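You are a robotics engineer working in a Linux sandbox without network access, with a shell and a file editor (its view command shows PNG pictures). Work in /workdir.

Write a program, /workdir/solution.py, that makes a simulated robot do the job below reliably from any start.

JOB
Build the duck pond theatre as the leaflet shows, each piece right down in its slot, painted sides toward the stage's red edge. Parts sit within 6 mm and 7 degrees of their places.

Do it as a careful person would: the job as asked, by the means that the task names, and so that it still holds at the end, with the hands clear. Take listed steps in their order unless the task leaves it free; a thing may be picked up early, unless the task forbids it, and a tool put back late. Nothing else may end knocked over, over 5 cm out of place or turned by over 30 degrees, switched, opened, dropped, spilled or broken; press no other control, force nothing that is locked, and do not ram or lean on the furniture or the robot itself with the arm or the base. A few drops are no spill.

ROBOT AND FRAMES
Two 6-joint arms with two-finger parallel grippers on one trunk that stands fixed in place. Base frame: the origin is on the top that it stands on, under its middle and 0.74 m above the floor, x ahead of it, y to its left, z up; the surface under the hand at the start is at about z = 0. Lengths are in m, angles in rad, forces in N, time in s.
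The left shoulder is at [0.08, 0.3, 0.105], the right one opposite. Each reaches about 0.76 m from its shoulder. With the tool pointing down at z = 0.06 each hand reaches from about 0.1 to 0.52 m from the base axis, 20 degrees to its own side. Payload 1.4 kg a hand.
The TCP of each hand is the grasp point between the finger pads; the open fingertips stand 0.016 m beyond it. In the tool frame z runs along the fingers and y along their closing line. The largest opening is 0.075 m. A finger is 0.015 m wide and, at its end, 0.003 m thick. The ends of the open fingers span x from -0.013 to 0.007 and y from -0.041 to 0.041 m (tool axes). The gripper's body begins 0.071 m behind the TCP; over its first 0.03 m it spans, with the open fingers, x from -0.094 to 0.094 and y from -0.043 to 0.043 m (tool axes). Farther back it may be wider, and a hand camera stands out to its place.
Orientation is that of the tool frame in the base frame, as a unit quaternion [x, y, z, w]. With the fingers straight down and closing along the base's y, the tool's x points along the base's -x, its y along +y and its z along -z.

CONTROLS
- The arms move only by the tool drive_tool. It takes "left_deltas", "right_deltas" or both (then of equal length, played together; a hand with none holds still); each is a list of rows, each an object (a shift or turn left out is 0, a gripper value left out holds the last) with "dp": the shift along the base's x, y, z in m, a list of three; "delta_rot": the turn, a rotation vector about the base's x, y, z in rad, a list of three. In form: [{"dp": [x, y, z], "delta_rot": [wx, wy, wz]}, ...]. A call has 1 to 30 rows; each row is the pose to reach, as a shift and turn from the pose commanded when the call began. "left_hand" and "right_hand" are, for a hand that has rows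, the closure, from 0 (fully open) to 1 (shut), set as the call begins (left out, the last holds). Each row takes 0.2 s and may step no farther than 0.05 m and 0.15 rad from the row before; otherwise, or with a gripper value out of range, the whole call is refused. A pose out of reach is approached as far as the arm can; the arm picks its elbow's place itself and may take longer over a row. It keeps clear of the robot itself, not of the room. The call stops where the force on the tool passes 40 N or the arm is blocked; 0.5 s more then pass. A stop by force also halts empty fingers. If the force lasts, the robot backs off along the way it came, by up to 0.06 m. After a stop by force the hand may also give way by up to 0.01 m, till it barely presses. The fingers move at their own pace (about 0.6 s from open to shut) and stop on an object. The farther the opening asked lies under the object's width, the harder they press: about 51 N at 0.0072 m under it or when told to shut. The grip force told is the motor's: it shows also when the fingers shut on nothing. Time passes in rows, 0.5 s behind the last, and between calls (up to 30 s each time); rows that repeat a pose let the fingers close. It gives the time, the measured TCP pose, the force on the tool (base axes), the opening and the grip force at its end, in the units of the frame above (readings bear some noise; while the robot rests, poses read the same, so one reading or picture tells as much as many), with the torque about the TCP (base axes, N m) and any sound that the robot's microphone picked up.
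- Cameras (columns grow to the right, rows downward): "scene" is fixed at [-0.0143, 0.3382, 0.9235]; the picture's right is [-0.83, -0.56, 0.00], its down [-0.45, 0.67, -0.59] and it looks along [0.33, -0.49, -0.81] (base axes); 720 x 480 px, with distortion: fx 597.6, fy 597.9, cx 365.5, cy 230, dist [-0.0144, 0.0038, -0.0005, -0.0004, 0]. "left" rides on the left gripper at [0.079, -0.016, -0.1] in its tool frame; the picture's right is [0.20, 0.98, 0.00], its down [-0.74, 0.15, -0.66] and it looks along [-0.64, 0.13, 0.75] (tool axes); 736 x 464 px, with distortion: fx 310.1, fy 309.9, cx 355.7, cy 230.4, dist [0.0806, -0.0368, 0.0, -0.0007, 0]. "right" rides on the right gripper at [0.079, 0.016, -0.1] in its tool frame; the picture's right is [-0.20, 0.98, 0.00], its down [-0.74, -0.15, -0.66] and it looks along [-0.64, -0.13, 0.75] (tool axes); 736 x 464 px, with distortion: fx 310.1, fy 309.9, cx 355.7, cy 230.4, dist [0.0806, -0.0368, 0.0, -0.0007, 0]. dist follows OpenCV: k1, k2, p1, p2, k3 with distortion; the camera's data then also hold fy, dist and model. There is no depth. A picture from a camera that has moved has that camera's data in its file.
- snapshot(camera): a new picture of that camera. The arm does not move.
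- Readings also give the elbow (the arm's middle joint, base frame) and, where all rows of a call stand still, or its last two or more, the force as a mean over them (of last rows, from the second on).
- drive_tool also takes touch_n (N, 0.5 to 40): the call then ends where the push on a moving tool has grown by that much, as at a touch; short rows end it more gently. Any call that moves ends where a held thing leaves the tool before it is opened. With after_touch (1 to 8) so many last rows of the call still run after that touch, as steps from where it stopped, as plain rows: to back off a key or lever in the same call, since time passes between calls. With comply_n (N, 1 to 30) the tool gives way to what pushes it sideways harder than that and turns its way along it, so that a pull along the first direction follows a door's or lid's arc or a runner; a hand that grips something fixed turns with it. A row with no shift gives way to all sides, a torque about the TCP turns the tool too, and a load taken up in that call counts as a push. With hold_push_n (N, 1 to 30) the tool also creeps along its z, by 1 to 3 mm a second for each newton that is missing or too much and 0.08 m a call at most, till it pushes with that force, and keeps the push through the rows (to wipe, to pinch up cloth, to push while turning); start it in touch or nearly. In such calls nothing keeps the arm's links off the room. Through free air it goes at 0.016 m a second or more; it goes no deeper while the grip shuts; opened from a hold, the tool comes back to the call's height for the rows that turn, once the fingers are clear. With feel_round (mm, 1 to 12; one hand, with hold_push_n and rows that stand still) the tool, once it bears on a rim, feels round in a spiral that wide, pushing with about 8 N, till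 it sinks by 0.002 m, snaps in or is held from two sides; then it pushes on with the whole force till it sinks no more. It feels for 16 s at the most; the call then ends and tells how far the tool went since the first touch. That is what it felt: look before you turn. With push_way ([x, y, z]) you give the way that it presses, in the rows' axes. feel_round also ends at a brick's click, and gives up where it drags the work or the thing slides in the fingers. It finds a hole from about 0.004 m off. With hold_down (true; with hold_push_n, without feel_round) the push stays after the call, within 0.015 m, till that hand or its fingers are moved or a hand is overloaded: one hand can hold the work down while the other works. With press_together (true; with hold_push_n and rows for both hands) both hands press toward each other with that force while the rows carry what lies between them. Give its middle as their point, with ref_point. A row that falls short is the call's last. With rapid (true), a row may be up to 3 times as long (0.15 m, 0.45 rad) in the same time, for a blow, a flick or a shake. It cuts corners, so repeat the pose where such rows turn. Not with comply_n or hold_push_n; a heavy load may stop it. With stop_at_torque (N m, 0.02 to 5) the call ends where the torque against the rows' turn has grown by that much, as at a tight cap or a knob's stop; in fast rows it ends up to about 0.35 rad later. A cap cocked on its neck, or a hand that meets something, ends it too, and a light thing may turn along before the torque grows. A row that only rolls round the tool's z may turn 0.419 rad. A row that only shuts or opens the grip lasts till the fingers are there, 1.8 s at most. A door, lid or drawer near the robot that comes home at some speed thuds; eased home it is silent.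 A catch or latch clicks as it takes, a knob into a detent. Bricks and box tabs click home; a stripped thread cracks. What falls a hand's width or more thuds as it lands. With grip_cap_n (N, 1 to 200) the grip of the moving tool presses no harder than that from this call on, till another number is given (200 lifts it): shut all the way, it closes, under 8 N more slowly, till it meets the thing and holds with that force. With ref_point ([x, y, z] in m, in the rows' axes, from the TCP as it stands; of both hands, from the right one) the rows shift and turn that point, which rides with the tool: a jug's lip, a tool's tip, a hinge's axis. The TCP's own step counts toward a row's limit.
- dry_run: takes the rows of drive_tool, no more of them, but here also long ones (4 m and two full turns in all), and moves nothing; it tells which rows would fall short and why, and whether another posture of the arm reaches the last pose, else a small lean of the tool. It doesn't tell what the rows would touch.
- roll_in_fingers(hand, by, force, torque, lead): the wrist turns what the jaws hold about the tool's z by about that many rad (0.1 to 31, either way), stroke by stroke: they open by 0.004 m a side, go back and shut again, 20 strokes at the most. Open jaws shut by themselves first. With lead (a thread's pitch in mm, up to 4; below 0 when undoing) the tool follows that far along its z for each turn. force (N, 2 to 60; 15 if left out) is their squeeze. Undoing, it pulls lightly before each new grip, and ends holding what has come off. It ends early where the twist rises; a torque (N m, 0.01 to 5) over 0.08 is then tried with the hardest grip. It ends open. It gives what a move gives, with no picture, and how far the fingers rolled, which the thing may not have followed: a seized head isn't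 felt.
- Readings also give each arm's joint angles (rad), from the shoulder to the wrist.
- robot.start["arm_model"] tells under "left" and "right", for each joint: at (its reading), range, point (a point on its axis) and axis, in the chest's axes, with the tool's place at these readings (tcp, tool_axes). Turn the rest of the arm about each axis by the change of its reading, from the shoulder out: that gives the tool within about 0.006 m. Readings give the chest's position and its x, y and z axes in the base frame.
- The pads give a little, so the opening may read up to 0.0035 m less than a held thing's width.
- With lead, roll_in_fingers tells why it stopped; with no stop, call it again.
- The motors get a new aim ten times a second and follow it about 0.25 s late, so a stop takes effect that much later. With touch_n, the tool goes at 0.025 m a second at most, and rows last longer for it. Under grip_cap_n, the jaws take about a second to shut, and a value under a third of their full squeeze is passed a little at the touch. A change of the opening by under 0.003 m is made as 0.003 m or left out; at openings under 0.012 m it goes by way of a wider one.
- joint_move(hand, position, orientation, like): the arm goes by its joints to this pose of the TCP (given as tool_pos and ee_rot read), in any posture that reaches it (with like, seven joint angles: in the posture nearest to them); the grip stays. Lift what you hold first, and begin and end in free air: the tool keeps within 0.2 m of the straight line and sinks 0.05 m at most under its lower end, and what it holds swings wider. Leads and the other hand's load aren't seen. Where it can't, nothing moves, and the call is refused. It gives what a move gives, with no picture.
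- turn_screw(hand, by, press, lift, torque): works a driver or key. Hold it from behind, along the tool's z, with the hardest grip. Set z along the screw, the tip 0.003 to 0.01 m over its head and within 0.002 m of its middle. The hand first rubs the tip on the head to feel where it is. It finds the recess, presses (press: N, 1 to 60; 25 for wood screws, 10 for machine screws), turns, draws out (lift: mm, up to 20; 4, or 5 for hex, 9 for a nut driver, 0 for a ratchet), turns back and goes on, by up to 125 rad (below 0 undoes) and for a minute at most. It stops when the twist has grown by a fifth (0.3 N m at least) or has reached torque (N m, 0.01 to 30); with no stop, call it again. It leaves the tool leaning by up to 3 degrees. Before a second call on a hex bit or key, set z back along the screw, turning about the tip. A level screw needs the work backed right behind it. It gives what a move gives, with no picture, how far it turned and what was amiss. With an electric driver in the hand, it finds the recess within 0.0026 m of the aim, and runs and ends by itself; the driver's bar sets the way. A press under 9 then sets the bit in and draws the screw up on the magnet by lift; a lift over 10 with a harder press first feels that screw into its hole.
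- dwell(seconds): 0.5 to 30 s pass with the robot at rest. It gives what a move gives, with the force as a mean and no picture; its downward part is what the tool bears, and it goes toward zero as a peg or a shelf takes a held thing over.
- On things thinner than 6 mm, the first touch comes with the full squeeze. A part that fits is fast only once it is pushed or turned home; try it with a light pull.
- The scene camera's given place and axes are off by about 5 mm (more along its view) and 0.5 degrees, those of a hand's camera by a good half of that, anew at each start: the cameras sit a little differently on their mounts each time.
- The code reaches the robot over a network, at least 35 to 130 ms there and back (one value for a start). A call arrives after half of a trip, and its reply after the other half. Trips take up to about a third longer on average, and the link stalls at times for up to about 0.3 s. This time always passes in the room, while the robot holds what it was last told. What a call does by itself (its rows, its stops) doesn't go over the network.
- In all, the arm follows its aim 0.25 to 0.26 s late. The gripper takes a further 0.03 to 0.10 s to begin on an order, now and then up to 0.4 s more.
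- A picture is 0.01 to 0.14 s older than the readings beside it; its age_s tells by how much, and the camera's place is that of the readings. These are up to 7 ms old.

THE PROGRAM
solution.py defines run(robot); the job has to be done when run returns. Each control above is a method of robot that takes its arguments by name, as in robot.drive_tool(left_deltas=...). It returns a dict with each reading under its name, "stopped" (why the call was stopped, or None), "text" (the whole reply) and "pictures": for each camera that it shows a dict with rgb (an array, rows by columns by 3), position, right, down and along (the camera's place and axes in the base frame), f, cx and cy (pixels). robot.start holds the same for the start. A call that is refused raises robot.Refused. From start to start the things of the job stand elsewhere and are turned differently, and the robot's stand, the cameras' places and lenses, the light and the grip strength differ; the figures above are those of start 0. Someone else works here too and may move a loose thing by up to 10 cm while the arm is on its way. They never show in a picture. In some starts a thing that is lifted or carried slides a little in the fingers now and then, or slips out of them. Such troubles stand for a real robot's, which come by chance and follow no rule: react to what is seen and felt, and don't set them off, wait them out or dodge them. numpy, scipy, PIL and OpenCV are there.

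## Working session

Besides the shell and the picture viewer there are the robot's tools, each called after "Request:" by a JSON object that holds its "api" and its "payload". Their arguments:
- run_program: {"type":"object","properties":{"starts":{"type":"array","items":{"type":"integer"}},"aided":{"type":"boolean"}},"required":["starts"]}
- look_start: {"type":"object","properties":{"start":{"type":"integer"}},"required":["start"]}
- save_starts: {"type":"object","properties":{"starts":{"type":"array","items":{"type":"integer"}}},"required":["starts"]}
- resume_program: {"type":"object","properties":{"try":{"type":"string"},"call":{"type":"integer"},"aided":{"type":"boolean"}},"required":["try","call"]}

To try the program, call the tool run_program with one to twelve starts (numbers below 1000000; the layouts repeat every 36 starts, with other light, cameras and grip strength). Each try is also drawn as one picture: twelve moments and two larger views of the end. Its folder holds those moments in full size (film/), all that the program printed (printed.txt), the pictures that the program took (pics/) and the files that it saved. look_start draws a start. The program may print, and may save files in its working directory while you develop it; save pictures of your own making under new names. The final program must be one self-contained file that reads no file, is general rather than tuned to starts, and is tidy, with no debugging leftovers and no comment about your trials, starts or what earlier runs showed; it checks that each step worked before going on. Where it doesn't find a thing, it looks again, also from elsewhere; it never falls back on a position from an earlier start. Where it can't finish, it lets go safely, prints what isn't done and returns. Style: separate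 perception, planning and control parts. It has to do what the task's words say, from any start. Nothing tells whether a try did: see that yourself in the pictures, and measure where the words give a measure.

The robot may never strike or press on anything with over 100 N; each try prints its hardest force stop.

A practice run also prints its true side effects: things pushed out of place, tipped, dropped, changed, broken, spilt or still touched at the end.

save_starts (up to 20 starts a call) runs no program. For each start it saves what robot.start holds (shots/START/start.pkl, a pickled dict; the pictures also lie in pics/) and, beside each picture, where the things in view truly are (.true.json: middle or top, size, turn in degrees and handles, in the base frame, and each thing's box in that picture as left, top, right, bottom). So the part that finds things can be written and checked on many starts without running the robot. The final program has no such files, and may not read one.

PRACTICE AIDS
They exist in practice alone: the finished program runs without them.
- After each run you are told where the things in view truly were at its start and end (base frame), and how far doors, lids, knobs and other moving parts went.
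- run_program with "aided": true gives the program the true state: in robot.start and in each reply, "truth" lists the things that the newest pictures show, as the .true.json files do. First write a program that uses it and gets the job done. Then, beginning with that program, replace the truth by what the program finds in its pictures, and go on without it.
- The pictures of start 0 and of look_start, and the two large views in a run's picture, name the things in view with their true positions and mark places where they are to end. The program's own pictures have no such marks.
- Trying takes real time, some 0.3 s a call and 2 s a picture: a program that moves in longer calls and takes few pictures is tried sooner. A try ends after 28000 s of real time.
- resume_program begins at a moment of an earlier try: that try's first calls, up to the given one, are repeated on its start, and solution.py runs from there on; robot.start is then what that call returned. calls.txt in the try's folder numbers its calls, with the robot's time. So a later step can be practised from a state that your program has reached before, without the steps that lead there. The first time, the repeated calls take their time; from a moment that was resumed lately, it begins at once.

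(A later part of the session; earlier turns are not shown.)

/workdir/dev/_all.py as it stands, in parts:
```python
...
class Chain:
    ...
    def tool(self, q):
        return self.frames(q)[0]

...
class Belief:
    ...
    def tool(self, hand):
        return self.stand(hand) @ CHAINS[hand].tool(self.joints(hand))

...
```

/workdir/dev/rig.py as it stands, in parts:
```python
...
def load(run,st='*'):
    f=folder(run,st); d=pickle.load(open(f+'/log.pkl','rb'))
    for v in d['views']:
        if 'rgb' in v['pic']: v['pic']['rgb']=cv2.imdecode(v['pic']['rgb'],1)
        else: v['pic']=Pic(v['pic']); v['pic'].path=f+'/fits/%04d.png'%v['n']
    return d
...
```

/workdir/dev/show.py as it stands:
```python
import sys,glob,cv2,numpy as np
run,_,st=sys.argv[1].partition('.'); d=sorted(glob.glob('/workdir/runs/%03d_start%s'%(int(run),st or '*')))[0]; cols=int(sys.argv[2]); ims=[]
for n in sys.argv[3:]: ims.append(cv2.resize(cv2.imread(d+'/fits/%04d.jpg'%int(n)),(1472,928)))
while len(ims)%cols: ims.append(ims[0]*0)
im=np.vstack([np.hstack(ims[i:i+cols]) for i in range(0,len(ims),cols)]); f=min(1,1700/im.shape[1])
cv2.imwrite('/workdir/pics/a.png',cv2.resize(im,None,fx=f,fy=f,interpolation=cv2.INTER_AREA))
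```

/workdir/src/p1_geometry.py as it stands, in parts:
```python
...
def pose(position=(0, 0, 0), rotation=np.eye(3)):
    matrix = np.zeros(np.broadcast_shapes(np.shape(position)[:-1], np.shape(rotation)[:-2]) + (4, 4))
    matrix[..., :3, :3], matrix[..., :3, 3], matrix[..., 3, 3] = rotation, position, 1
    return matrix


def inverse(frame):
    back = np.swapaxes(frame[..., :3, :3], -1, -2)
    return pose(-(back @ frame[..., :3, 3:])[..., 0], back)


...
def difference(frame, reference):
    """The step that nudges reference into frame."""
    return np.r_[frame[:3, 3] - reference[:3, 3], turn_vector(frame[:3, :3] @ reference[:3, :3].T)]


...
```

View /workdir/pics/a.png

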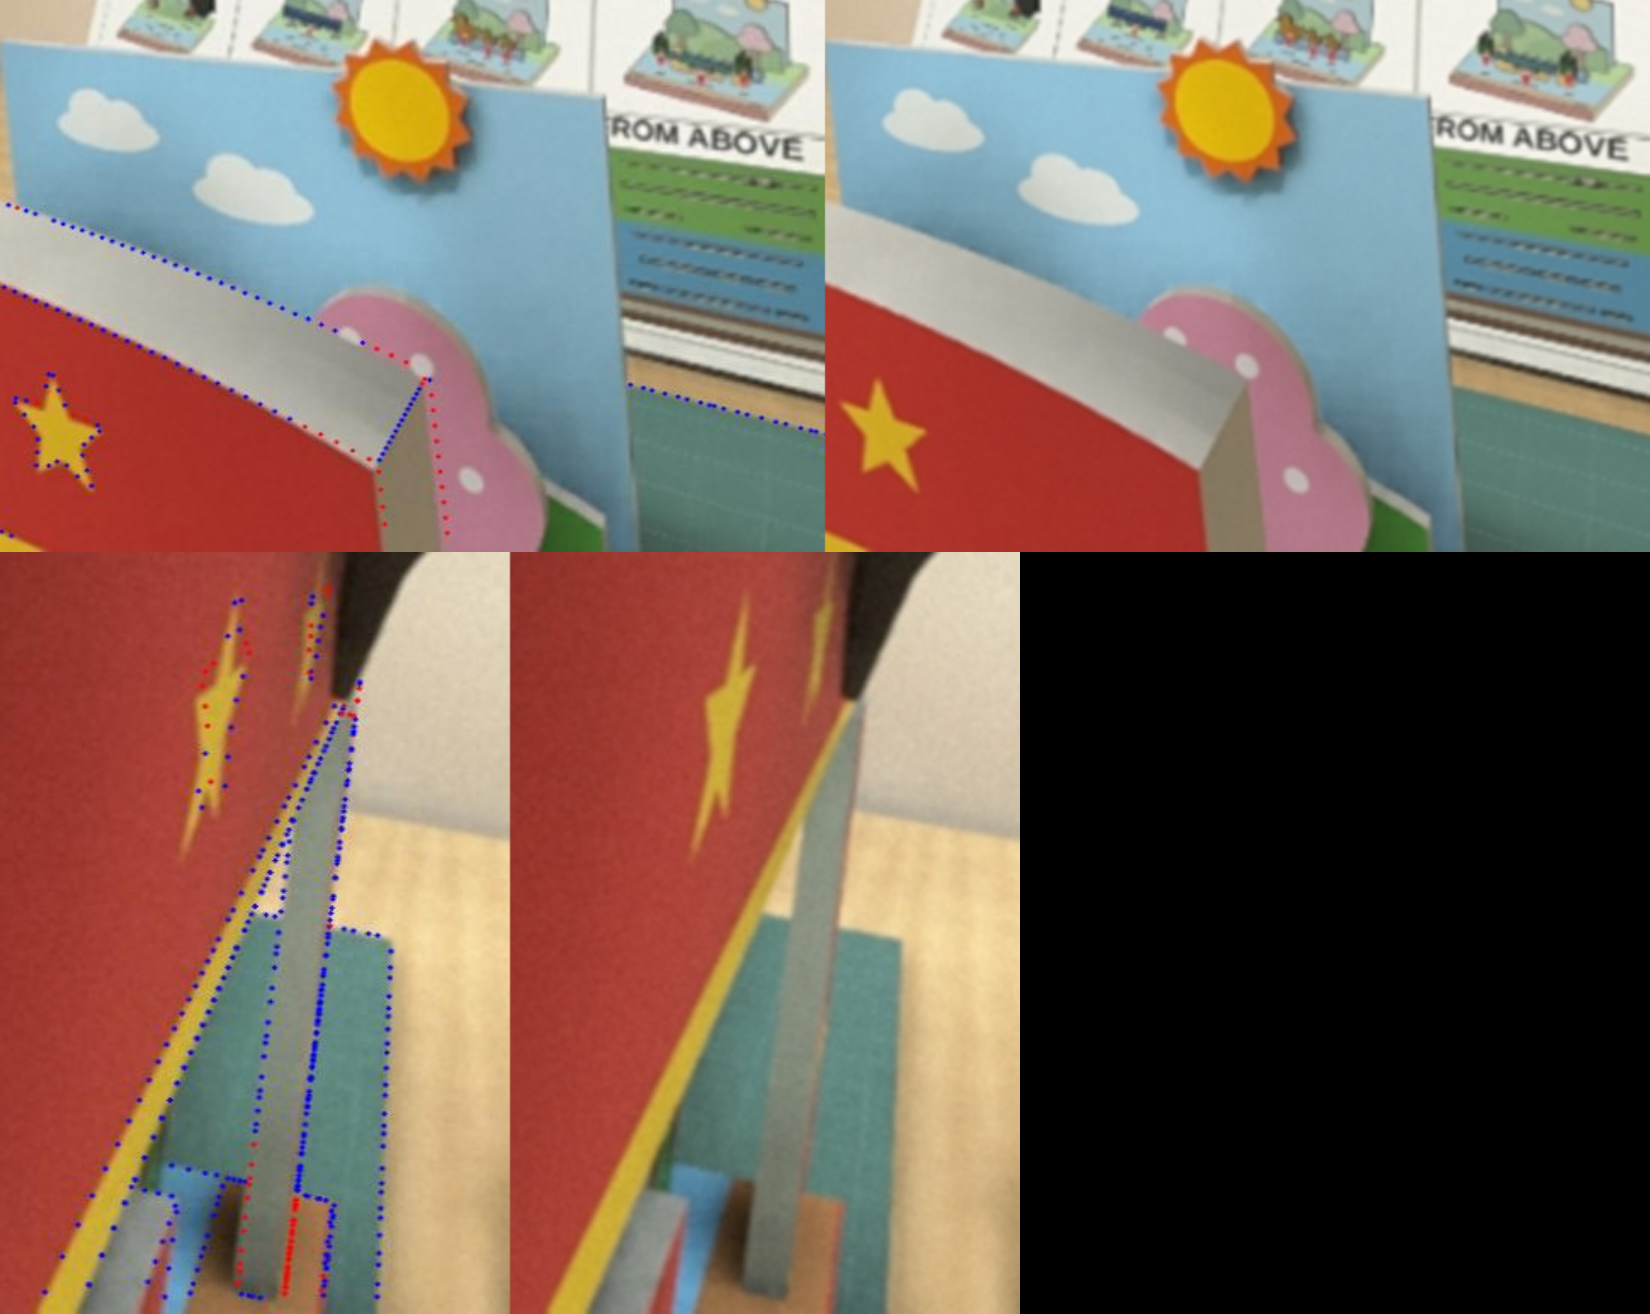

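```bash
cd /workdir; grep -E "look (575|602|605) " runs/016_start5/printed.txt | cut -c1-150 | head -24;  grep -E "look (449) " runs/016_start11/printed.txt | cut -c1-200; python dev/show.py 16.5 2 575 602; cp pics/a.png pics/b.png; python dev/show.py 16.11 2 449 448; python -c "
import cv2,numpy as np
cv2.imwrite('pics/a.png',np.vstack([cv2.imread('pics/b.png'),cv2.imread('pics/a.png')]))"
```

```text
    look 575 left b:169/0.99 stage:207/0.54 right:42/0.81 [ 0.1 0.1 0. -0.3 0. -0.8] [ 0.4 0.2 0. -0.1 -0. -0.9] [-0.1 0.1 -0.4 -3.1 1.3 -0.6]
    look 575 left b:168/0.99 stage:205/0.55 right:42/0.76 J:stage [ 0.1 0.1 -0. -0.2 -0. -0.7] [ 0.5 0.4 0. -0.1 -0.1 -0.9] [-0.1 0.2 -0.4 -2.8 1.7 -0
    look 575 left b:168/0.99 stage:206/0.54 right:42/0.74 J:stage [ 0.1 0.1 -0. -0.2 -0. -0.7] [ 0.5 0.4 0. -0. -0.1 -0.9] [-0.1 0.2 -0.5 -3.  1.6 -0.
    look 575 left b:168/0.99 stage:207/0.55 right:42/0.79 J:right [ 0.1 0.1 0. -0.3 0. -0.8] [ 0.4 0.2 0. -0.1 -0. -0.9] [-0.1 -0. -0.5 -6.2 1.2 -0.8]
    look 575 left b:169/0.99 right:42/0.79 [-0.  0.1 0. -0.5 -0.2 -0.8] [-0.1 -0. -0.5 -2.6 1.4 -0.7]
    look 575 left b:169/0.99 right:41/0.78 J:right [-0.  0.1 0. -0.5 -0.1 -0.8] [-0. -0.2 -0.7 -5.5 0.6 -0.7]
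    look 602 right b:63/0.14 stage:400/0.06 arch:264/0.01 left :109/0.03 right:154/0.13 [-0.3 0.1 0.1 -1.5 -4.9 2.3] [-0.  0. -0.  0. -0.1 -0.3] [-0.1
    look 602 right b:61/0.10 stage:382/0.07 arch:404/0.15 left :104/0.03 right:111/0.07 J:arch [-0.  0. -0. -3.1 -5.3 0.7] [-0. -0. -0.  0. -0. -0.2] 
    look 602 right b:61/0.15 stage:387/0.06 arch:496/0.43 left :100/0.03 right:109/0.10 J:arch [-0.3 0.1 0.1 -2.2 -5.6 2.2] [-0.  0. -0.  0. -0.1 -0.2
    look 602 right b:64/0.12 stage:386/0.06 arch:273/0.03 left :107/0.02 right:197/0.09 J:left  [-0.2 0.1 0. -2.1 -5.  2. ] [-0. -0. -0.  0. -0. -0.2]
    look 602 right b:64/0.16 stage:406/0.06 arch:314/0.03 left :78/0.05 right:163/0.13 J:left  [-0.1 -0. -0.1 -4.2 -5.4 1.1] [-0. -0. -0.  0. -0.1 -0.
    look 602 right b:22/0.04 stage:405/0.51 arch:283/0.04 left :23/0.00 right:216/0.60 J:stage [-0.1 -0.1 0.4 1.4 -1.3 0.2] [-20.5  4.2 -0.  0.  0.  3
    look 602 right b:26/0.07 stage:477/0.46 arch:343/0.05 left :24/0.00 right:216/0.60 J:stage [-0.1 -0.1 0.4 0.9 -2.  0.8] [-20.4  4.3 -0.  0.1  0.1 
    look 602 right b:63/0.09 stage:397/0.06 arch:316/0.03 left :106/0.03 right:178/0.11 J:right [-0.1 0. -0.1 -3.5 -5.3 0.8] [-0. -0. -0.  0. -0. -0.2
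    look 602 right b:63/0.13 stage:368/0.06 arch:283/0.02 left :106/0.03 right:123/0.32 J:right [-0.1 0.1 -0.2 -4. -5.3 0.8] [-0. -0. -0.  0. -0.1 -0.
    look 602 right b:64/0.12 stage:400/0.06 arch:265/0.03 left :108/0.00 right:151/0.12 [-0.2 0.1 0.1 -2. -5.1 2.1] [-0. -0. -0.  0. -0.1 -0.2] [ 0.1 
    look 602 right b:63/0.14 stage:398/0.06 arch:321/0.04 left :108/0.01 right:138/0.12 [-0.2 0.1 0.1 -2. -5.2 1.7] [-0. -0. -0.  0. -0.1 -0.2] [-0.2 
    look 602 right b:63/0.16 stage:400/0.05 arch:321/0.04 right:135/0.10 [-0.2 0.1 0. -1.8 -4.5 2. ] [-0. -0. -0.  0. -0. -0.3] [-0.3 2.2 -9.9 55.5 0.
    look 602 right b:61/0.15 stage:382/0.06 arch:405/0.15 right:108/0.10 J:arch [-0.2 0.1 0.1 -2.1 -5.2 1.6] [-0. -0. -0.  0. -0.1 -0.2] [ -1.1 -4.3 -
    look 602 right b:62/0.16 stage:397/0.06 arch:493/0.42 right:109/0.08 J:arch [-0.3 0.1 0. -2.2 -4.9 2.2] [-0. -0. -0.  0. -0. -0.3] [ -1.2  -6.1 -4
    look 602 right b:23/0.08 stage:398/0.53 arch:284/0.03 right:216/0.60 J:stage [-0. -0.1 0.4 1.3 -1.5 0.3] [-20.5  4.2 -0.  0.  0.  34.7] [ 0.  -0.9
    look 602 right b:21/0.14 stage:450/0.47 arch:343/0.03 right:217/0.59 J:stage [-0.1 -0.1 0.4 1.6 -0.7 0.4] [-20.8  4.5 -0.  0.1  0.1 35.1] [ -0.5  
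    look 602 right b:63/0.16 stage:403/0.06 arch:333/0.04 right:132/0.28 J:right [-0.2 0.1 0. -2.6 -5.1 1.7] [-0. -0. -0.  0. -0.1 -0.3] [-0.3 1.9 -9.
    look 602 right b:62/0.14 stage:383/0.07 arch:370/0.08 right:131/0.42 J:right [-0.2 0.1 0. -2.9 -5.5 1.8] [-0. -0. -0.  0. -0. -0.2] [ -1.1 -0.3 -2
    look 449 left b:148/0.99 stage:327/0.55 right:0/0.00 [-0.  0. -0. -0.4 0.2 -0.3] [-0.2 0.1 0.  0.1 0.  0.5] [-0.  0. -0. -0.1 0.  0. ]
    look 449 left b:148/0.98 stage:327/0.55 right:0/0.00 J:stage [-0.  0. -0. -0.3 0.2 -0.2] [-0.2 0.2 0.  0.1 0.  0.6] [-0.  0. -0. -0.1 0.  0. ]
    look 449 left b:148/0.98 stage:327/0.55 right:0/0.00 J:stage [-0.  0. -0. -0.3 0.2 -0.2] [-0.2 0.2 0.  0.1 0.  0.6] [-0.  0. -0. -0.1 0.  0. ]
    look 449 left b:148/0.98 right:0/0.00 [-0.1 0.  0. -0.2 0.2 -0.2] [-0. 0. -0. -0. 0. 0.][ WARN:0@0.018] global loadsave.cpp:275 findDecoder imread_('/workdir/runs/016_start11/fits/0448.jpg'): can't open/read file: check file path/integrity
Traceback (most recent call last):
  File "/workdir/dev/show.py", line 3, in <module>
    for n in sys.argv[3:]: ims.append(cv2.resize(cv2.imread(d+'/fits/%04d.jpg'%int(n)),(1472,928)))
                                      ~~~~~~~~~~^^^^^^^^^^^^^^^^^^^^^^^^^^^^^^^^^^^^^^^^^^^^^^^^^^
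cv2.error: OpenCV(4.12.0) /io/opencv/modules/imgproc/src/resize.cpp:4208: error: (-215:Assertion failed) !ssize.empty() in function 'resize'
```

```bash
cd /workdir; python dev/show.py 16.5 2 575 602 603 605 && grep -v " look " runs/016_start5/printed.txt | awk '/\[586\] arch/{f=1} f' | head -32 | cut -c1-150; grep -E "look (60[3-9]) " runs/016_start5/printed.txt | grep -v J: | cut -c1-250 | head -30
```

```text
== [586] arch t=1376 cpu=248
  [586] grasp arch left [ 0.  -0.8 -0.6] [ 0.   0.  19.6]
  [593] settle [ 2.7 -0.6  1.7 -3.1 -6.6  2. ] 2.39>2.88 [ 0.   0.   0.  13.2 -3.  -4.5]
  [594] settle [ 1.2 -1.3  1.5 -2.1 -4.4 -0.3] 2.88>1.60 [ 2.3  0.   0.  11.7  0.   0. ]
  [595] settle [-0.3 -0.   0.5  5.4  1.3 -1.2] 1.60>0.41 [ 0.   0.   0.   9.9  0.  -3.3]
  [596] shut [-0.5 -0.   0.6  4.5  1.4 -1.6] 0.0122
  [599] grip [ 0.4  0.  -0.9 -4.  -0.4  0.7]
== [599] arch t=1411 cpu=252
  [602] jolted stage
  [602] jolted stage
  [602] jolted stage
  [602] jolted stage
  [602] jolted right pillar
  [602] stage missed
  [603] jolted left pillar
  [603] jolted right pillar
  [603] jolted arch
  [605] jolted right pillar
  [605] jolted right pillar
  [605] stage missed
  [606] jolted arch
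  [606] jolted right pillar
  [606] jolted right pillar
  [608] jolted arch
  [610] settle [-1.8  0.6 -3.2 12.1  2.3 -4.2] glide
  [613] settle [-0.1  0.6 -2.  24.1  3.4  1.6] 2.00>1.06 [ 0.  -5.1  0.   0.   7.4 -6. ]
  [615] settle [-1.3  0.2 -2.  25.1  1.4 -1.2] 1.06>1.69 [ 0.   0.  -3.4  0.  -2.2 -1.7]
  [617] settle [-0.5  0.1 -1.5 25.2 -3.7  1.7] 1.15>1.04 [ 0.   0.  -3.1  0.   0.  -4. ]
  [619] settle [-0.2  0.5 -1.1 25.2 -6.7  2.8] 0.98>1.02 [ 0.  -3.3  0.   0.   0.  -4. ]
  [621] settle [ -0.4   1.   -1.7  27.9 -10.9  -2.8] 1.05>1.43 [ 0.   0.  -2.6  0.  -1.8 -3.3]
  [623] settle [-0.8  2.2 -2.6 33.2 -6.5  1.8] 1.42>2.49 [ 0.   0.   0.  -6.1  0.   3.6]
  [625] settle [-0.7  1.8 -2.3 31.3 -7.1  1.6] 2.51>2.08 [  0.    0.    0.  -11.4   0.   -1.6]
    look 603 right b:76/0.05 stage:521/0.48 arch:423/0.27 left :74/0.08 right:201/0.66 [ -0.4 -0.  0.5 -2.4 -10.5  2.3] [-9.8 -2. -0.  0.  0. 11.6] [ -3.  -7.1 -10.5  9.  11.7 -5.5] [-11.  -3.  -0.  0.1  0.4 12.1] [-8.4 -2.9 -0.1 -3.8 -3. 14.1]
    look 603 right b:74/0.03 stage:520/0.47 arch:416/0.23 left :77/0.10 right:173/0.87 [-0.6 0.1 0.4 -3.2 -9.5 2.7] [-10.3 -2.2 -0.  -0.  0.1 12. ] [ -2.2 -6.4 -12.6 22.9  8.4 -3.7] [-11.6 -3.2 -0.  0.1  0.5 12.4] [-9.1 -3.2 -0.3 -2.2 16. 17.1]
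    look 603 right b:64/0.02 stage:490/0.47 arch:437/0.47 left :80/0.81 right:160/0.33 [ -1.1  0.2  0.4 -6.3 -16.  4.7] [-8.7 -5.9 -0. -0.2 -0.2 14.1] [ -1.8 -6.8 -17.5 -36.4  8.1 -1.8] [-10.  -7.  -0.  1.2  2.5 15.6] [ -7.2 -6.7 -0.1 -1.3 -68.5 13.6
    look 603 right stage:511/0.46 arch:433/0.48 left :74/0.07 right:207/0.65 [-0.5 0.  0.4 -1.7 -8.1 2.1] [-10.6 -1.8 -0.  0.  0.1 11.1] [ -1.8 -6.7 -19.7 -25.8  7.6 -1.9] [-11.8 -2.7 -0.  0.1  0.4 11.6] [-9.3 -2.6 -0.1 -3.5 -1.2 12.6]
    look 603 right stage:523/0.47 arch:399/0.17 right:173/0.88 [-0.3 0.  0.4 -2.3 -7.3 1.5] [-10.8 -2.  -0.  -0.  0.2 10.9] [ -1.8 -2.5 -12.6 41.2  5.6 -3.4] [-9.7 -3. -0.3 -1.7 18. 16.5]
    look 603 right arch:436/0.47 right:178/0.80 [-0.2 0.  0.3 -1.9 -5.4 0.7] [ -1.8 -6.9 -20.4 -22.5  7.6 -2. ] [-10.2 -2.9 -0.3 -1.2 19.1 16.9]
    look 603 right right:214/0.65 [-0.1 0.  0.2 -0.3 -2.  0.4] [-11.4 -2.4 -0.3 -0.6 22.  16. ]
    look 605 right b:34/0.03 stage:257/0.08 arch:427/0.69 left :0/0.00 right:216/0.09 [-0.2 0. -0.3 -1.5 -1.5 1.2] [-0.3 1.3 0. -0.  0. 11.3] [ -0.5 -3.2 20. 113.  6.5 -3.2] [-1.5 0.4 0.  0.  0. 11.2] [ 0.9 0.1 0.  0.2 -2.6 3.9]
    look 605 right b:34/0.03 stage:259/0.09 arch:429/0.69 left :0/0.00 right:216/0.10 [-0.2 0. -0.3 -1.6 -1.7 1.4] [-0.1 1.2 0. -0.  0.  9.9] [ -0.5 -3.2 19.8 112.5  6.5 -3.1] [-1.2 0.3 0.  0.  0.  9.8] [ 0.9 0.  0.  0.1 -2.7 3.4]
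    look 605 right b:34/0.03 stage:258/0.05 arch:427/0.69 left :3/0.00 right:216/0.12 [-0.1 0. -0.1 0.6 0.  1.3] [-0.1 0.4 0. -0.1 -0.1 6.8] [ -0.6 -2.9 20.1 114.9  7.3 -3.5] [-0.8 -0.2 0. -0.  0.  6.7] [ 0.6 -0.2 0. -0.2 -1.5 1.7]
    look 605 right stage:255/0.10 arch:429/0.69 left :0/0.00 right:216/0.10 [-0.2 0. -0.3 -2.1 -1.9 1.2] [-0.  1.1 0. -0.  0.  8.9] [ -0.5 -3.3 19.9 112.4  6.4 -3.1] [-1.  0.4 0.  0.  0.  8.8] [ 0.9 0.  0.  0.2 -2.6 3. ]
    look 605 right arch:425/0.69 left :4/0.50 right:216/0.11 [-0.3 0. -0.1 -0.5 -2.4 2.2] [ -0.5 -3.  20.2 112.5  6.6 -2.9] [ 2.5 -0.4 -0.  0.1 0.1 -7.4] [ 0.9 -0.4 -0. -0.6 -2.4 -3.4]
    look 605 right arch:428/0.69 left :2/0.00 [-0.2 0. -0.1 -1.6 -3.3 1.7] [ -0.3 -3.2 20.3 112.7  5.8 -2.7] [ 0.2 -0.2 0.  0.  0.  0.8]
    look 606 right b:37/0.00 stage:140/0.57 arch:426/0.05 left :8/0.00 right:231/0.67 [ 0.1 0.  0.5 2.3 3. -0.9] [ 5.1 1.2 0. -0.1 0.2 -0.9] [-0.2 0.3 0.7 4.5 1.4 -0.5] [ 5.2 1.3 -0.  0.  0. -1.3] [ 4.6 1.2 -0.4 -0.3 -6.2 -1.5]
    look 606 right b:37/0.00 stage:144/0.58 arch:426/0.05 left :8/0.00 right:231/0.67 [ 0.1 0.  0.5 2.3 2.9 -0.9] [ 5.1 1.2 0. -0.1 0.2 -0.9] [-0.2 0.3 0.7 4.5 1.4 -0.5] [ 5.2 1.3 -0.  0.  0. -1.2] [ 4.7 1.2 -0.4 -0.3 -6.2 -1.5]
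    look 606 right b:37/0.00 stage:143/0.58 arch:425/0.05 left :8/0.00 right:231/0.68 [ 0.1 0.  0.5 2.3 3. -0.9] [ 5.1 1.2 0. -0.1 0.2 -0.9] [-0.2 0.3 0.7 4.4 1.4 -0.5] [ 5.2 1.3 -0.  0.  0. -1.2] [ 4.7 1.2 -0.4 -0.3 -6.2 -1.4]
    look 606 right b:36/0.00 stage:149/0.56 left :9/0.00 right:231/0.67 [ 0.1 0.  0.5 2.3 2.9 -0.8] [ 5.1 1.2 0. -0.1 0.2 -0.8] [ 5.1 1.3 -0.  0.  0. -1.1] [ 4.6 1.2 -0.4 -0.3 -6.2 -1.3]
    look 606 right b:37/0.00 stage:140/0.58 left :8/0.00 right:231/0.67 [ 0.1 0.  0.5 2.4 3. -0.9] [ 5.  1.2 0. -0.1 0.2 -0.9] [ 5.1 1.3 -0.  0.  0. -1.2] [ 4.6 1.2 -0.4 -0.2 -6.1 -1.2]
    look 606 right b:37/0.00 stage:137/0.58 left :8/0.00 right:231/0.66 [ 0.1 0.  0.5 2.5 3.4 -1. ] [ 4.9 1.2 0. -0.1 0.2 -1.1] [ 5.1 1.3 -0.  0.  0. -1.4] [ 4.5 1.3 -0.4 -0.1 -5.9 -1.3]
    look 606 right b:51/0.47 left :0/0.00 right:176/0.49 [ -0.3 -0.1 -0.1 -4.9 -10.3  3.9] [ -0.9  4.4  0.  0.  0. -11.5] [ -3.4  4.3 -0.  -1.5 -3.1 -11.8]
    look 606 right b:51/0.00 left :0/0.00 right:176/0.49 [-0. -0.  0.1 -0.1 -0.7 0.2] [ -2.1  5.3 -0.  -0.  0. -16.5] [ -5.7  5.3 -0.1 -0.3  0.5 -16.5]
    look 606 right b:52/0.46 left :0/0.00 right:175/0.47 [ -0.3 -0.1 -0.1 -4.9 -10.3  3.9] [ -1.  4.4  0.  0.  0. -11.2] [ -3.4  4.4 -0.  -1.4 -3.2 -11.5]
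    look 608 right b:161/0.83 stage:185/0.69 arch:155/0.63 left :0/0.00 right:25/0.35 [ 1.1 -0.5 -0.5 -0.6 2.9 -3.9] [ 3.5  3.1  0.  -0.  0.1 -10.9] [ -1.3  -3.  -21. -144.2  -9.9  -3.1] [ 4.5  4.1  0.1 -0.5 -0.5 -11.6] [ 0.5 -1.5 -0.3 -2.8 -0.4 -5.2
    look 608 right b:156/0.84 stage:189/0.68 arch:148/0.33 left :0/0.00 right:28/0.31 [ 0.3 -0.3 -0.2 -1.  1.9 -2.5] [ 3.1  3.1  0.  -0.  0. -10.1] [  0.2  -2.8  19.6 -178.1  -3.   0.3] [ 4.  4.  0.1 -0.4 -0.3 -10.6] [ 0.4 -1.1 -0.2 -2.1 -0.4 -4.3]
    look 608 right b:156/0.84 stage:189/0.68 arch:148/0.33 left :0/0.00 [ 0.2 -0.3 -0.2 -0.9 1.8 -2.3] [ 3.  3.1 0. -0.  0. -9.8] [  0.3  -1.9  24.1 -175.2  -2.3  0.4] [ 4.  4.  0.1 -0.3 -0.3 -10.3]
    look 608 right b:161/0.84 stage:185/0.67 arch:158/0.69 left :0/0.00 [ 1.1 -0.5 -0.5 -0.6 2.9 -3.8] [ 3.5  3.1  0.  0.  0.1 -10.8] [ -1.3  -0.8 -21.5 -148.  -10.1  -3.2] [ 4.5  4.1  0.1 -0.5 -0.5 -11.5]
    look 609 left b:68/0.99 stage:33/0.88 arch:195/0.92 left :0/0.00 right:145/0.85 [-0.4 0.2 -0.3 1.8 3.2 0.1] [-0.2 -0.2 0. -0.2 0.1 0.8] [-0.4 4.4 1.7 44.8 -0.1 -0.8] [-0.3 -0.3 -0.  0.2 0.2 1.1] [ 1.  0.3 -2.2  4.3  3.2 -11.5]
```

View /workdir/pics/a.png

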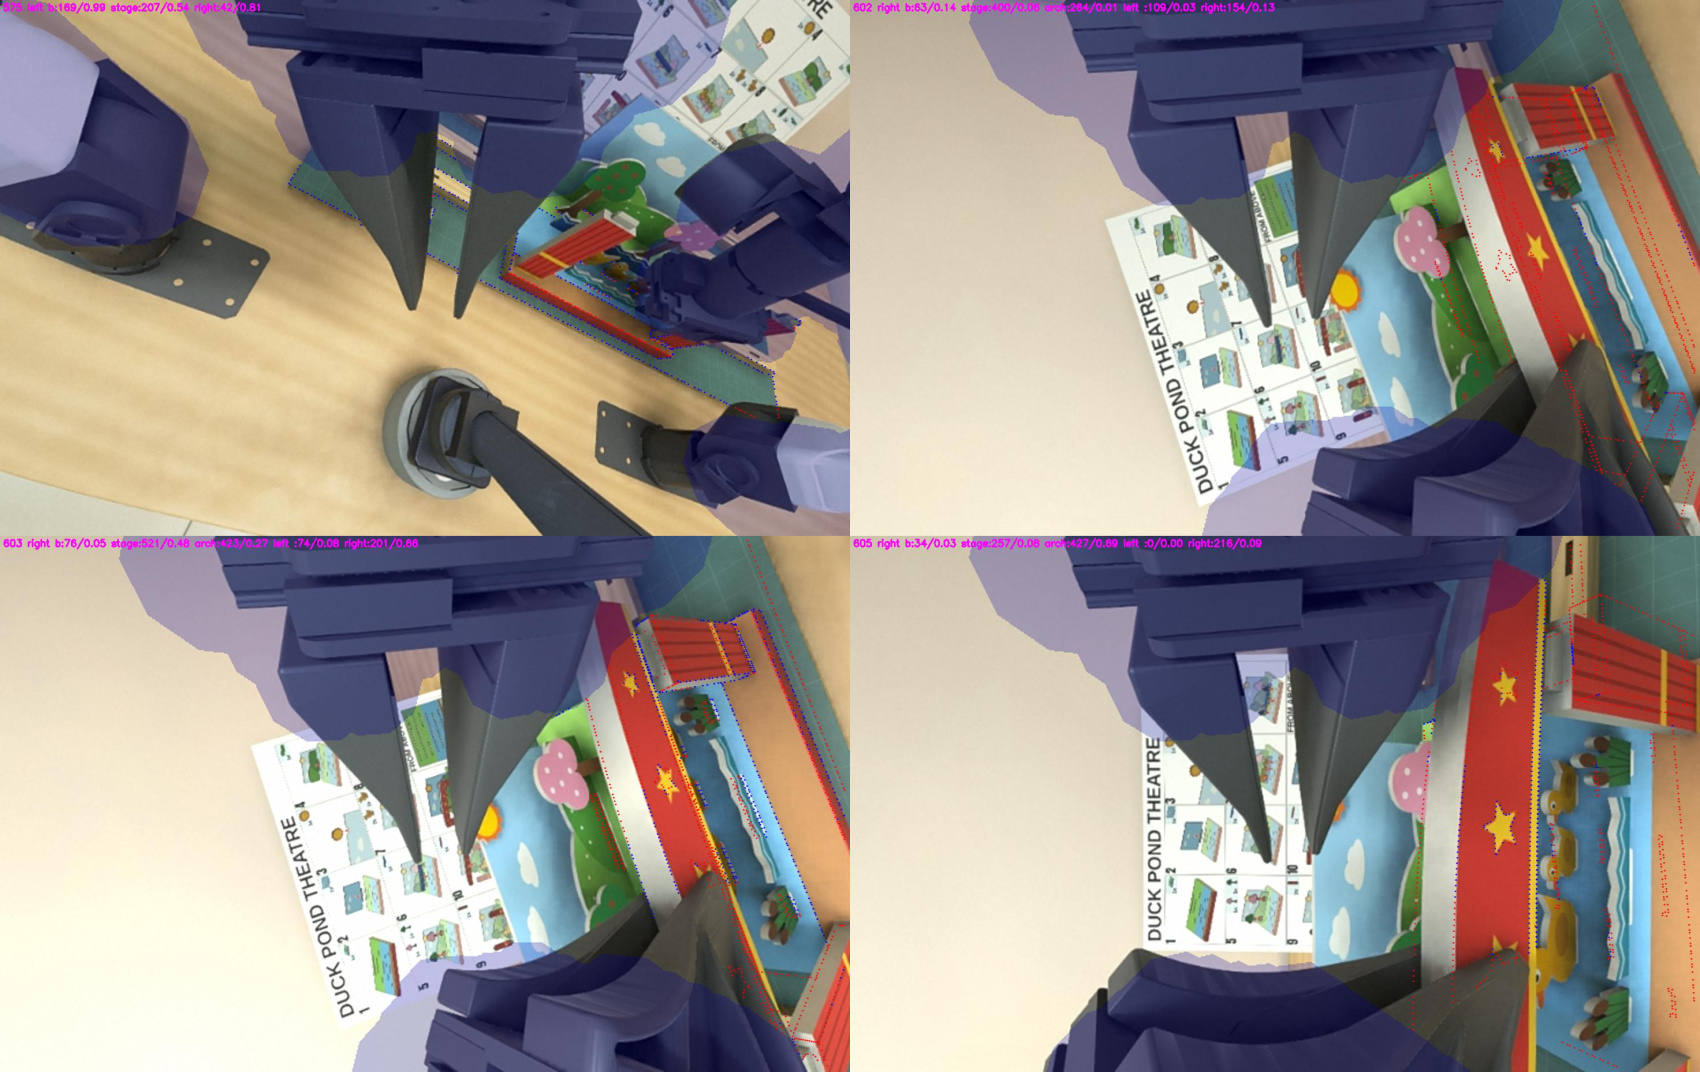

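```bash
cd /workdir; cat > dev/t50.py <<'E'
import sys; sys.path.insert(0,'/workdir/dev')
from rig import *
d=load(16,5)
for n in range(599,611):
    name,kw,r=d['log'][n-1]
    if name=='snapshot':
        v=[x for x in d['views'] if x['n']==n][0]; p=v['pic']
        print(n,name,kw,np.array(p['position']),np.array(p['along']),p.get('age_s'),'cmd-read',v['commands'][v['camera']]-v['readings'][v['camera']],v['readings'][v['camera']])
    else:
        print(n,name,{k:len(x) if isinstance(x,list) else x for k,x in kw.items()},r['time_s'],r['stopped'],r['right_joint angles'],r['right_force'],r['left_joint angles'])
print()
for st in (0,2,3,4,5,8,11,12):
    d=load(16,st); out=[]; seen=set(); m={}
    for v in d['views']:
        if v['camera']=='scene' or v['n'] in seen: continue
        seen.add(v['n']); h=v['camera']; p=v['pic']
        told=pose(p['position'],Rotation.from_matrix(np.c_[p['right'],p['down'],p['along']]).as_matrix())
        rel=inverse(CHAINS[h].tool(v['readings'][h]))@told
        m.setdefault(h,[]).append((v['n'],rel,v['commands'][h]-v['readings'][h]))
    for h,l in m.items():
        ref=l[0][1]; e=np.array([difference(r,ref) for _,r,_ in l]); e-=np.median(e,0); s=np.linalg.norm(e*[1,1,1,.2,.2,.2],axis=1)*1000
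        print(st,h,'pct',np.percentile(s,[50,90,99]),[(l[k][0],round(s[k],1)) for k in np.flatnonzero(s>0.7)], 'lag',[(n,round(np.abs(c).max(),3)) for n,_,c in l if np.abs(c).max()>0.04])
E
python dev/t50.py
```

```text
599 snapshot {'camera': 'left'} [ 0.4319 -0.0284  0.0507] [ 0.0792 -0.9965 -0.0263] 0.035 cmd-read [ 0.0005 -0.0376 -0.0226  0.0007 -0.0005  0.0002] [ 0.7681  0.8972  1.0108  0.5757  1.0188 -0.7023]
600 drive_tool {'left_deltas': 28} 1418.6 None [-0.761, -0.349, 0.0, 1.436, 1.199, 1.585, 0.047] [-0.1, -0.2, -0.8] [1.218, 0.25, 0.0, 1.389, 0.679, 1.321, -0.337]
601 drive_tool {'right_deltas': 19} 1424.3 None [-0.686, -0.843, 0.0, 2.232, 1.239, 0.37, 1.147] [0.8, -1.0, 0.2] [1.22, 0.248, 0.0, 1.391, 0.679, 1.323, -0.337]
602 snapshot {'camera': 'right'} [ 0.1389 -0.2295  0.3769] [ 0.7255  0.0163 -0.688 ] 0.034 cmd-read [ 0.0082 -0.0064  0.0144  0.0118 -0.0126 -0.0053] [-0.685  -0.8425  2.2321  1.2394  0.3698  1.1472]
603 snapshot {'camera': 'right'} [ 0.1381 -0.229   0.3755] [ 0.7291  0.016  -0.6843] 0.015 cmd-read [ 0.0082 -0.0064  0.0144  0.0118 -0.0126 -0.0053] [-0.685  -0.8425  2.2321  1.2394  0.3698  1.1472]
604 drive_tool {'right_deltas': 6} 1453.4 None [-0.466, -0.757, 0.0, 2.278, 1.018, 0.469, 1.038] [-0.7, -1.8, 1.6] [1.222, 0.243, 0.0, 1.398, 0.681, 1.323, -0.335]
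605 snapshot {'camera': 'right'} [ 0.1476 -0.2203  0.3393] [ 0.7868  0.0424 -0.6158] 0.014 cmd-read [ 0.0071 -0.0053  0.0139 -0.0302  0.015   0.0258] [-0.4663 -0.7575  2.2778  1.0176  0.4702  1.0382]
606 snapshot {'camera': 'right'} [ 0.1489 -0.2204  0.3399] [ 0.7879  0.0399 -0.6146] 0.021 cmd-read [ 0.0071 -0.0053  0.0139 -0.0302  0.015   0.0258] [-0.4663 -0.7575  2.2778  1.0176  0.4702  1.0382]
607 drive_tool {'right_deltas': 13} 1472.8 None [-0.215, -0.508, 0.0, 1.888, 1.449, 1.052, 1.475] [-1.1, 0.0, -0.4] [1.223, 0.241, 0.0, 1.4, 0.681, 1.323, -0.335]
608 snapshot {'camera': 'right'} [ 0.2336 -0.1947  0.3752] [ 0.1879 -0.2384 -0.9529] 0.015 cmd-read [ 0.0075  0.0025 -0.0108  0.0066  0.0151  0.0158] [-0.2151 -0.5081  1.8878  1.4481  1.0521  1.4743]
609 snapshot {'camera': 'left'} [ 0.1879 -0.03    0.2173] [ 0.0771 -0.997  -0.0082] 0.044 cmd-read [ 0.0016 -0.0225  0.0032 -0.001   0.0052  0.0073] [ 1.2231  0.2401  1.3994  0.6804  1.3238 -0.3349]
610 drive_tool {'left_deltas': 6} 1478.2 None [-0.215, -0.508, 0.0, 1.887, 1.449, 1.052, 1.477] [-0.5, -0.2, -1.7] [1.218, 0.239, 0.0, 1.473, 0.597, 1.323, -0.328]

0 left pct [0.3602 0.4998 0.7397] [(87, np.float64(1.0)), (94, np.float64(0.8))] lag []
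0 right pct [0.576  1.0559 1.3451] [(9, np.float64(0.7)), (24, np.float64(1.1)), (26, np.float64(1.1)), (30, np.float64(1.1)), (44, np.float64(0.9)), (47, np.float64(0.9)), (62, np.float64(0.9)), (67, np.float64(0.9)), (155, np.float64(0.9)), (158, np.float64(1.0)), (165, np.float64(1.0)), (170, np.float64(0.9)), (174, np.float64(0.8)), (189, np.float64(1.0)), (192, np.float64(1.1)), (198, np.float64(1.0)), (203, np.float64(1.1)), (253, np.float64(0.8)), (256, np.float64(0.8)), (262, np.float64(1.0)), (267, np.float64(0.9)), (311, np.float64(0.7)), (355, np.float64(0.8)), (374, np.float64(1.1)), (376, np.float64(1.0)), (379, np.float64(1.1)), (385, np.float64(1.3)), (388, np.float64(0.9)), (390, np.float64(1.4)), (392, np.float64(1.4)), (394, np.float64(0.9)), (396, np.float64(1.2)), (400, np.float64(1.0)), (404, np.float64(0.9)), (479, np.float64(1.0)), (481, np.float64(0.7)), (485, np.float64(1.1)), (490, np.float64(0.7)), (493, np.float64(0.8)), (495, np.float64(1.1)), (497, np.float64(0.9)), (499, np.float64(0.9)), (503, np.float64(1.0)), (507, np.float64(1.0)), (525, np.float64(0.9)), (528, np.float64(0.9)), (548, np.float64(0.8)), (556, np.float64(0.8)), (561, np.float64(1.0)), (565, np.float64(0.7))] lag []
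2 left pct [0.5215 0.8152 1.0265] [(17, np.float64(0.7)), (48, np.float64(1.1)), (52, np.float64(0.7)), (60, np.float64(0.7)), (82, np.float64(0.8)), (96, np.float64(0.8)), (100, np.float64(0.9)), (104, np.float64(0.8)), (151, np.float64(0.7)), (251, np.float64(0.7)), (264, np.float64(0.7)), (294, np.float64(0.8)), (297, np.float64(0.8)), (389, np.float64(0.9)), (405, np.float64(1.0)), (408, np.float64(0.8)), (422, np.float64(0.9)), (437, np.float64(0.7)), (440, np.float64(1.0)), (446, np.float64(0.8)), (450, np.float64(0.7)), (455, np.float64(0.8)), (544, np.float64(0.7))] lag []
2 right pct [0.4142 1.3343 1.5327] [(9, np.float64(1.1)), (23, np.float64(0.8)), (25, np.float64(0.8)), (29, np.float64(1.0)), (101, np.float64(0.8)), (325, np.float64(1.0)), (394, np.float64(1.3)), (397, np.float64(1.3)), (400, np.float64(1.4)), (406, np.float64(1.5)), (409, np.float64(1.4)), (411, np.float64(1.3)), (415, np.float64(1.4)), (419, np.float64(1.6)), (495, np.float64(1.5)), (497, np.float64(1.5)), (501, np.float64(1.5)), (506, np.float64(1.3)), (509, np.float64(1.5)), (511, np.float64(1.4)), (513, np.float64(1.3)), (515, np.float64(1.4)), (519, np.float64(1.4)), (523, np.float64(1.5))] lag []
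3 left pct [0.4126 0.8052 0.9624] [(4, np.float64(0.7)), (14, np.float64(0.8)), (90, np.float64(0.7)), (93, np.float64(0.9)), (109, np.float64(0.7)), (115, np.float64(0.8)), (119, np.float64(0.9)), (123, np.float64(0.7)), (136, np.float64(0.7)), (158, np.float64(0.8)), (368, np.float64(0.8)), (402, np.float64(0.9)), (405, np.float64(0.8)), (411, np.float64(0.8)), (420, np.float64(0.8)), (435, np.float64(0.8)), (438, np.float64(0.8)), (446, np.float64(0.9)), (450, np.float64(1.0)), (469, np.float64(0.8)), (487, np.float64(0.8)), (501, np.float64(1.0)), (504, np.float64(0.8)), (514, np.float64(0.9)), (523, np.float64(0.8)), (537, np.float64(0.8)), (540, np.float64(0.9)), (548, np.float64(0.8))] lag []
3 right pct [0.5033 1.2495 1.3904] [(9, np.float64(1.0)), (24, np.float64(1.5)), (26, np.float64(1.3)), (43, np.float64(1.1)), (46, np.float64(1.2)), (65, np.float64(1.1)), (70, np.float64(1.1)), (74, np.float64(0.7)), (140, np.float64(0.7)), (171, np.float64(1.4)), (174, np.float64(1.3)), (190, np.float64(1.0)), (195, np.float64(1.0)), (199, np.float64(1.3)), (213, np.float64(1.3)), (216, np.float64(1.3)), (227, np.float64(1.4)), (232, np.float64(1.3)), (282, np.float64(0.9)), (285, np.float64(0.9)), (291, np.float64(0.8)), (296, np.float64(0.9)), (355, np.float64(0.9)), (424, np.float64(1.3)), (427, np.float64(1.0)), (430, np.float64(1.1)), (436, np.float64(1.1)), (439, np.float64(1.0)), (441, np.float64(0.8)), (443, np.float64(1.0)), (447, np.float64(1.1)), (451, np.float64(1.2)), (528, np.float64(1.0)), (530, np.float64(1.1)), (533, np.float64(1.3)), (538, np.float64(1.1)), (541, np.float64(0.9)), (543, np.float64(1.2)), (545, np.float64(1.0)), (549, np.float64(1.1)), (553, np.float64(1.0)), (570, np.float64(1.2)), (573, np.float64(1.2)), (591, np.float64(1.2)), (603, np.float64(1.3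)), (616, np.float64(1.2)), (621, np.float64(1.3)), (629, np.float64(1.1)), (632, np.float64(1.1)), (636, np.float64(1.1)), (641, np.float64(1.0)), (643, np.float64(1.0)), (645, np.float64(1.4)), (647, np.float64(1.1)), (649, np.float64(1.2)), (651, np.float64(1.2)), (653, np.float64(1.1)), (655, np.float64(1.0)), (657, np.float64(1.1)), (661, np.float64(1.0)), (665, np.float64(1.2))] lag []
4 left pct [0.4328 0.6701 0.828 ] [(79, np.float64(0.8)), (82, np.float64(0.8)), (89, np.float64(0.8)), (167, np.float64(0.7)), (210, np.float64(0.8)), (254, np.float64(0.7)), (502, np.float64(0.8)), (505, np.float64(0.7))] lag [(530, np.float64(0.041))]
4 right pct [0.4658 1.215  1.4949] [(9, np.float64(1.0)), (23, np.float64(1.1)), (25, np.float64(1.2)), (27, np.float64(0.7)), (29, np.float64(1.0)), (41, np.float64(1.2)), (44, np.float64(1.3)), (54, np.float64(1.0)), (59, np.float64(1.0)), (63, np.float64(0.7)), (83, np.float64(0.7)), (153, np.float64(1.3)), (156, np.float64(1.2)), (166, np.float64(1.0)), (171, np.float64(1.1)), (175, np.float64(0.8)), (267, np.float64(0.8)), (272, np.float64(0.9)), (361, np.float64(0.7)), (382, np.float64(1.2)), (384, np.float64(1.5)), (388, np.float64(1.5)), (393, np.float64(1.5)), (396, np.float64(1.2)), (398, np.float64(1.5)), (400, np.float64(1.3)), (404, np.float64(1.0)), (408, np.float64(1.5)), (491, np.float64(1.1)), (493, np.float64(1.1)), (498, np.float64(1.0)), (503, np.float64(1.2)), (506, np.float64(1.2)), (508, np.float64(1.4)), (512, np.float64(1.0)), (516, np.float64(1.2)), (533, np.float64(0.7)), (536, np.float64(0.8)), (556, np.float64(0.8)), (561, np.float64(0.9))] lag []
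5 left pct [0.3846 0.7912 0.981 ] [(4, np.float64(0.8)), (19, np.float64(0.7)), (106, np.float64(0.7)), (110, np.float64(0.8)), (270, np.float64(0.9)), (273, np.float64(0.9)), (282, np.float64(0.8)), (286, np.float64(1.0)), (290, np.float64(0.8)), (379, np.float64(0.8)), (394, np.float64(0.8)), (398, np.float64(0.9)), (402, np.float64(0.8)), (416, np.float64(0.8)), (419, np.float64(0.7)), (436, np.float64(0.7)), (452, np.float64(0.7)), (455, np.float64(0.8)), (464, np.float64(0.8)), (468, np.float64(0.9)), (489, np.float64(0.7)), (492, np.float64(0.7)), (505, np.float64(0.7)), (509, np.float64(1.0)), (561, np.float64(0.7)), (564, np.float64(0.8)), (575, np.float64(0.9)), (576, np.float64(0.9)), (580, np.float64(0.9))] lag [(68, np.float64(0.069)), (521, np.float64(0.045))]
5 right pct [0.5829 1.0203 2.1228] [(9, np.float64(0.8)), (24, np.float64(0.7)), (26, np.float64(0.8)), (28, np.float64(0.9)), (73, np.float64(0.8)), (76, np.float64(0.8)), (83, np.float64(0.7)), (89, np.float64(1.0)), (92, np.float64(0.7)), (99, np.float64(0.8)), (127, np.float64(0.9)), (130, np.float64(0.9)), (136, np.float64(0.9)), (206, np.float64(0.8)), (230, np.float64(0.8)), (233, np.float64(0.8)), (248, np.float64(1.0)), (253, np.float64(1.0)), (257, np.float64(1.3)), (262, np.float64(0.9)), (326, np.float64(1.0)), (388, np.float64(0.8)), (441, np.float64(1.1)), (444, np.float64(1.0)), (447, np.float64(1.1)), (453, np.float64(1.0)), (456, np.float64(1.1)), (458, np.float64(1.2)), (460, np.float64(1.1)), (465, np.float64(1.2)), (469, np.float64(1.0)), (525, np.float64(1.0)), (528, np.float64(0.9)), (540, np.float64(0.9)), (545, np.float64(0.8)), (602, np.float64(0.8)), (603, np.float64(2.5)), (605, np.float64(0.8)), (606, np.float64(2.3)), (608, np.float64(1.0)), (611, np.float64(0.9)), (631, np.float64(1.0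)), (644, np.float64(1.0)), (649, np.float64(1.0))] lag []
8 left pct [0.414  1.0358 1.1476] [(4, np.float64(1.0)), (12, np.float64(0.8)), (16, np.float64(0.9)), (44, np.float64(0.7)), (104, np.float64(1.0)), (107, np.float64(1.1)), (118, np.float64(1.2)), (122, np.float64(1.0)), (128, np.float64(0.8)), (132, np.float64(0.9)), (136, np.float64(1.1))] lag []
8 right pct [0.4153 1.3119 1.7839] [(8, np.float64(1.4)), (21, np.float64(1.8)), (23, np.float64(1.7)), (27, np.float64(1.2)), (91, np.float64(1.0)), (110, np.float64(0.7))] lag []
11 left pct [0.3958 0.5892 0.7325] [(132, np.float64(0.7)), (440, np.float64(0.8))] lag []
11 right pct [0.5212 1.0054 1.3626] [(8, np.float64(0.8)), (21, np.float64(1.3)), (23, np.float64(1.3)), (28, np.float64(0.9)), (113, np.float64(1.0)), (116, np.float64(1.2)), (122, np.float64(1.0)), (127, np.float64(1.3)), (141, np.float64(0.9)), (144, np.float64(0.8)), (157, np.float64(0.8)), (162, np.float64(0.7)), (165, np.float64(0.8)), (178, np.float64(1.1)), (181, np.float64(1.0)), (193, np.float64(1.1)), (198, np.float64(1.2)), (201, np.float64(0.8)), (215, np.float64(1.3)), (218, np.float64(1.4)), (235, np.float64(0.9)), (240, np.float64(1.0)), (245, np.float64(0.7)), (289, np.float64(0.9)), (292, np.float64(0.8)), (299, np.float64(0.9)), (304, np.float64(0.9)), (321, np.float64(0.8)), (324, np.float64(0.8)), (336, np.float64(0.9)), (343, np.float64(0.9)), (348, np.float64(0.8)), (441, np.float64(0.8)), (483, np.float64(0.8)), (535, np.float64(0.8)), (538, np.float64(1.0)), (542, np.float64(1.0)), (547, np.float64(1.0)), (550, np.float64(0.8)), (552, np.float64(0.8)), (556, np.float64(1.8)), (560, np.float64(0.9))] lag []
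12 left pct [0.3245 0.7893 0.8972] [(4, np.float64(0.9)), (15, np.float64(0.8)), (79, np.float64(0.8)), (82, np.float64(0.9)), (104, np.float64(0.8)), (116, np.float64(0.8)), (124, np.float64(0.8)), (128, np.float64(0.8)), (156, np.float64(0.8)), (160, np.float64(0.8)), (165, np.float64(0.9)), (271, np.float64(0.9)), (394, np.float64(0.7)), (405, np.float64(0.8)), (409, np.float64(0.8)), (414, np.float64(0.7)), (429, np.float64(0.9)), (432, np.float64(1.0)), (446, np.float64(0.8)), (450, np.float64(0.8)), (470, np.float64(0.8)), (473, np.float64(0.9)), (485, np.float64(0.8)), (489, np.float64(0.8)), (503, np.float64(0.9)), (506, np.float64(0.9)), (520, np.float64(0.8))] lag []
12 right pct [0.4601 1.033  1.4245] [(9, np.float64(0.9)), (30, np.float64(0.8)), (65, np.float64(0.7)), (102, np.float64(0.8)), (125, np.float64(1.0)), (178, np.float64(0.8)), (181, np.float64(0.9)), (197, np.float64(0.9)), (202, np.float64(0.9)), (223, np.float64(0.8)), (234, np.float64(0.7)), (272, np.float64(0.7)), (287, np.float64(0.8)), (290, np.float64(0.7)), (307, np.float64(1.0)), (419, np.float64(1.0)), (421, np.float64(1.2)), (424, np.float64(0.9)), (430, np.float64(1.1)), (433, np.float64(1.4)), (435, np.float64(1.1)), (437, np.float64(1.1)), (439, np.float64(1.3)), (441, np.float64(1.2)), (443, np.float64(1.0)), (447, np.float64(0.9)), (451, np.float64(0.8)), (533, np.float64(1.1)), (535, np.float64(1.4)), (539, np.float64(1.5)), (544, np.float64(1.0)), (547, np.float64(1.4)), (549, np.float64(1.3)), (551, np.float64(1.2)), (553, np.float64(1.3)), (557, np.float64(1.3)), (561, np.float64(1.2)), (711, np.float64(0.8)), (714, np.float64(0.8)), (725, np.float64(0.8)), (744, np.float64(0.9)), (755, np.float64(0.8)), (772, np.float64(0.8)), (782, np.float64(0.9)), (884, np.float64(0.9)), (890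, np.float64(1.0)), (902, np.float64(0.7)), (911, np.float64(0.9))] lag []
```

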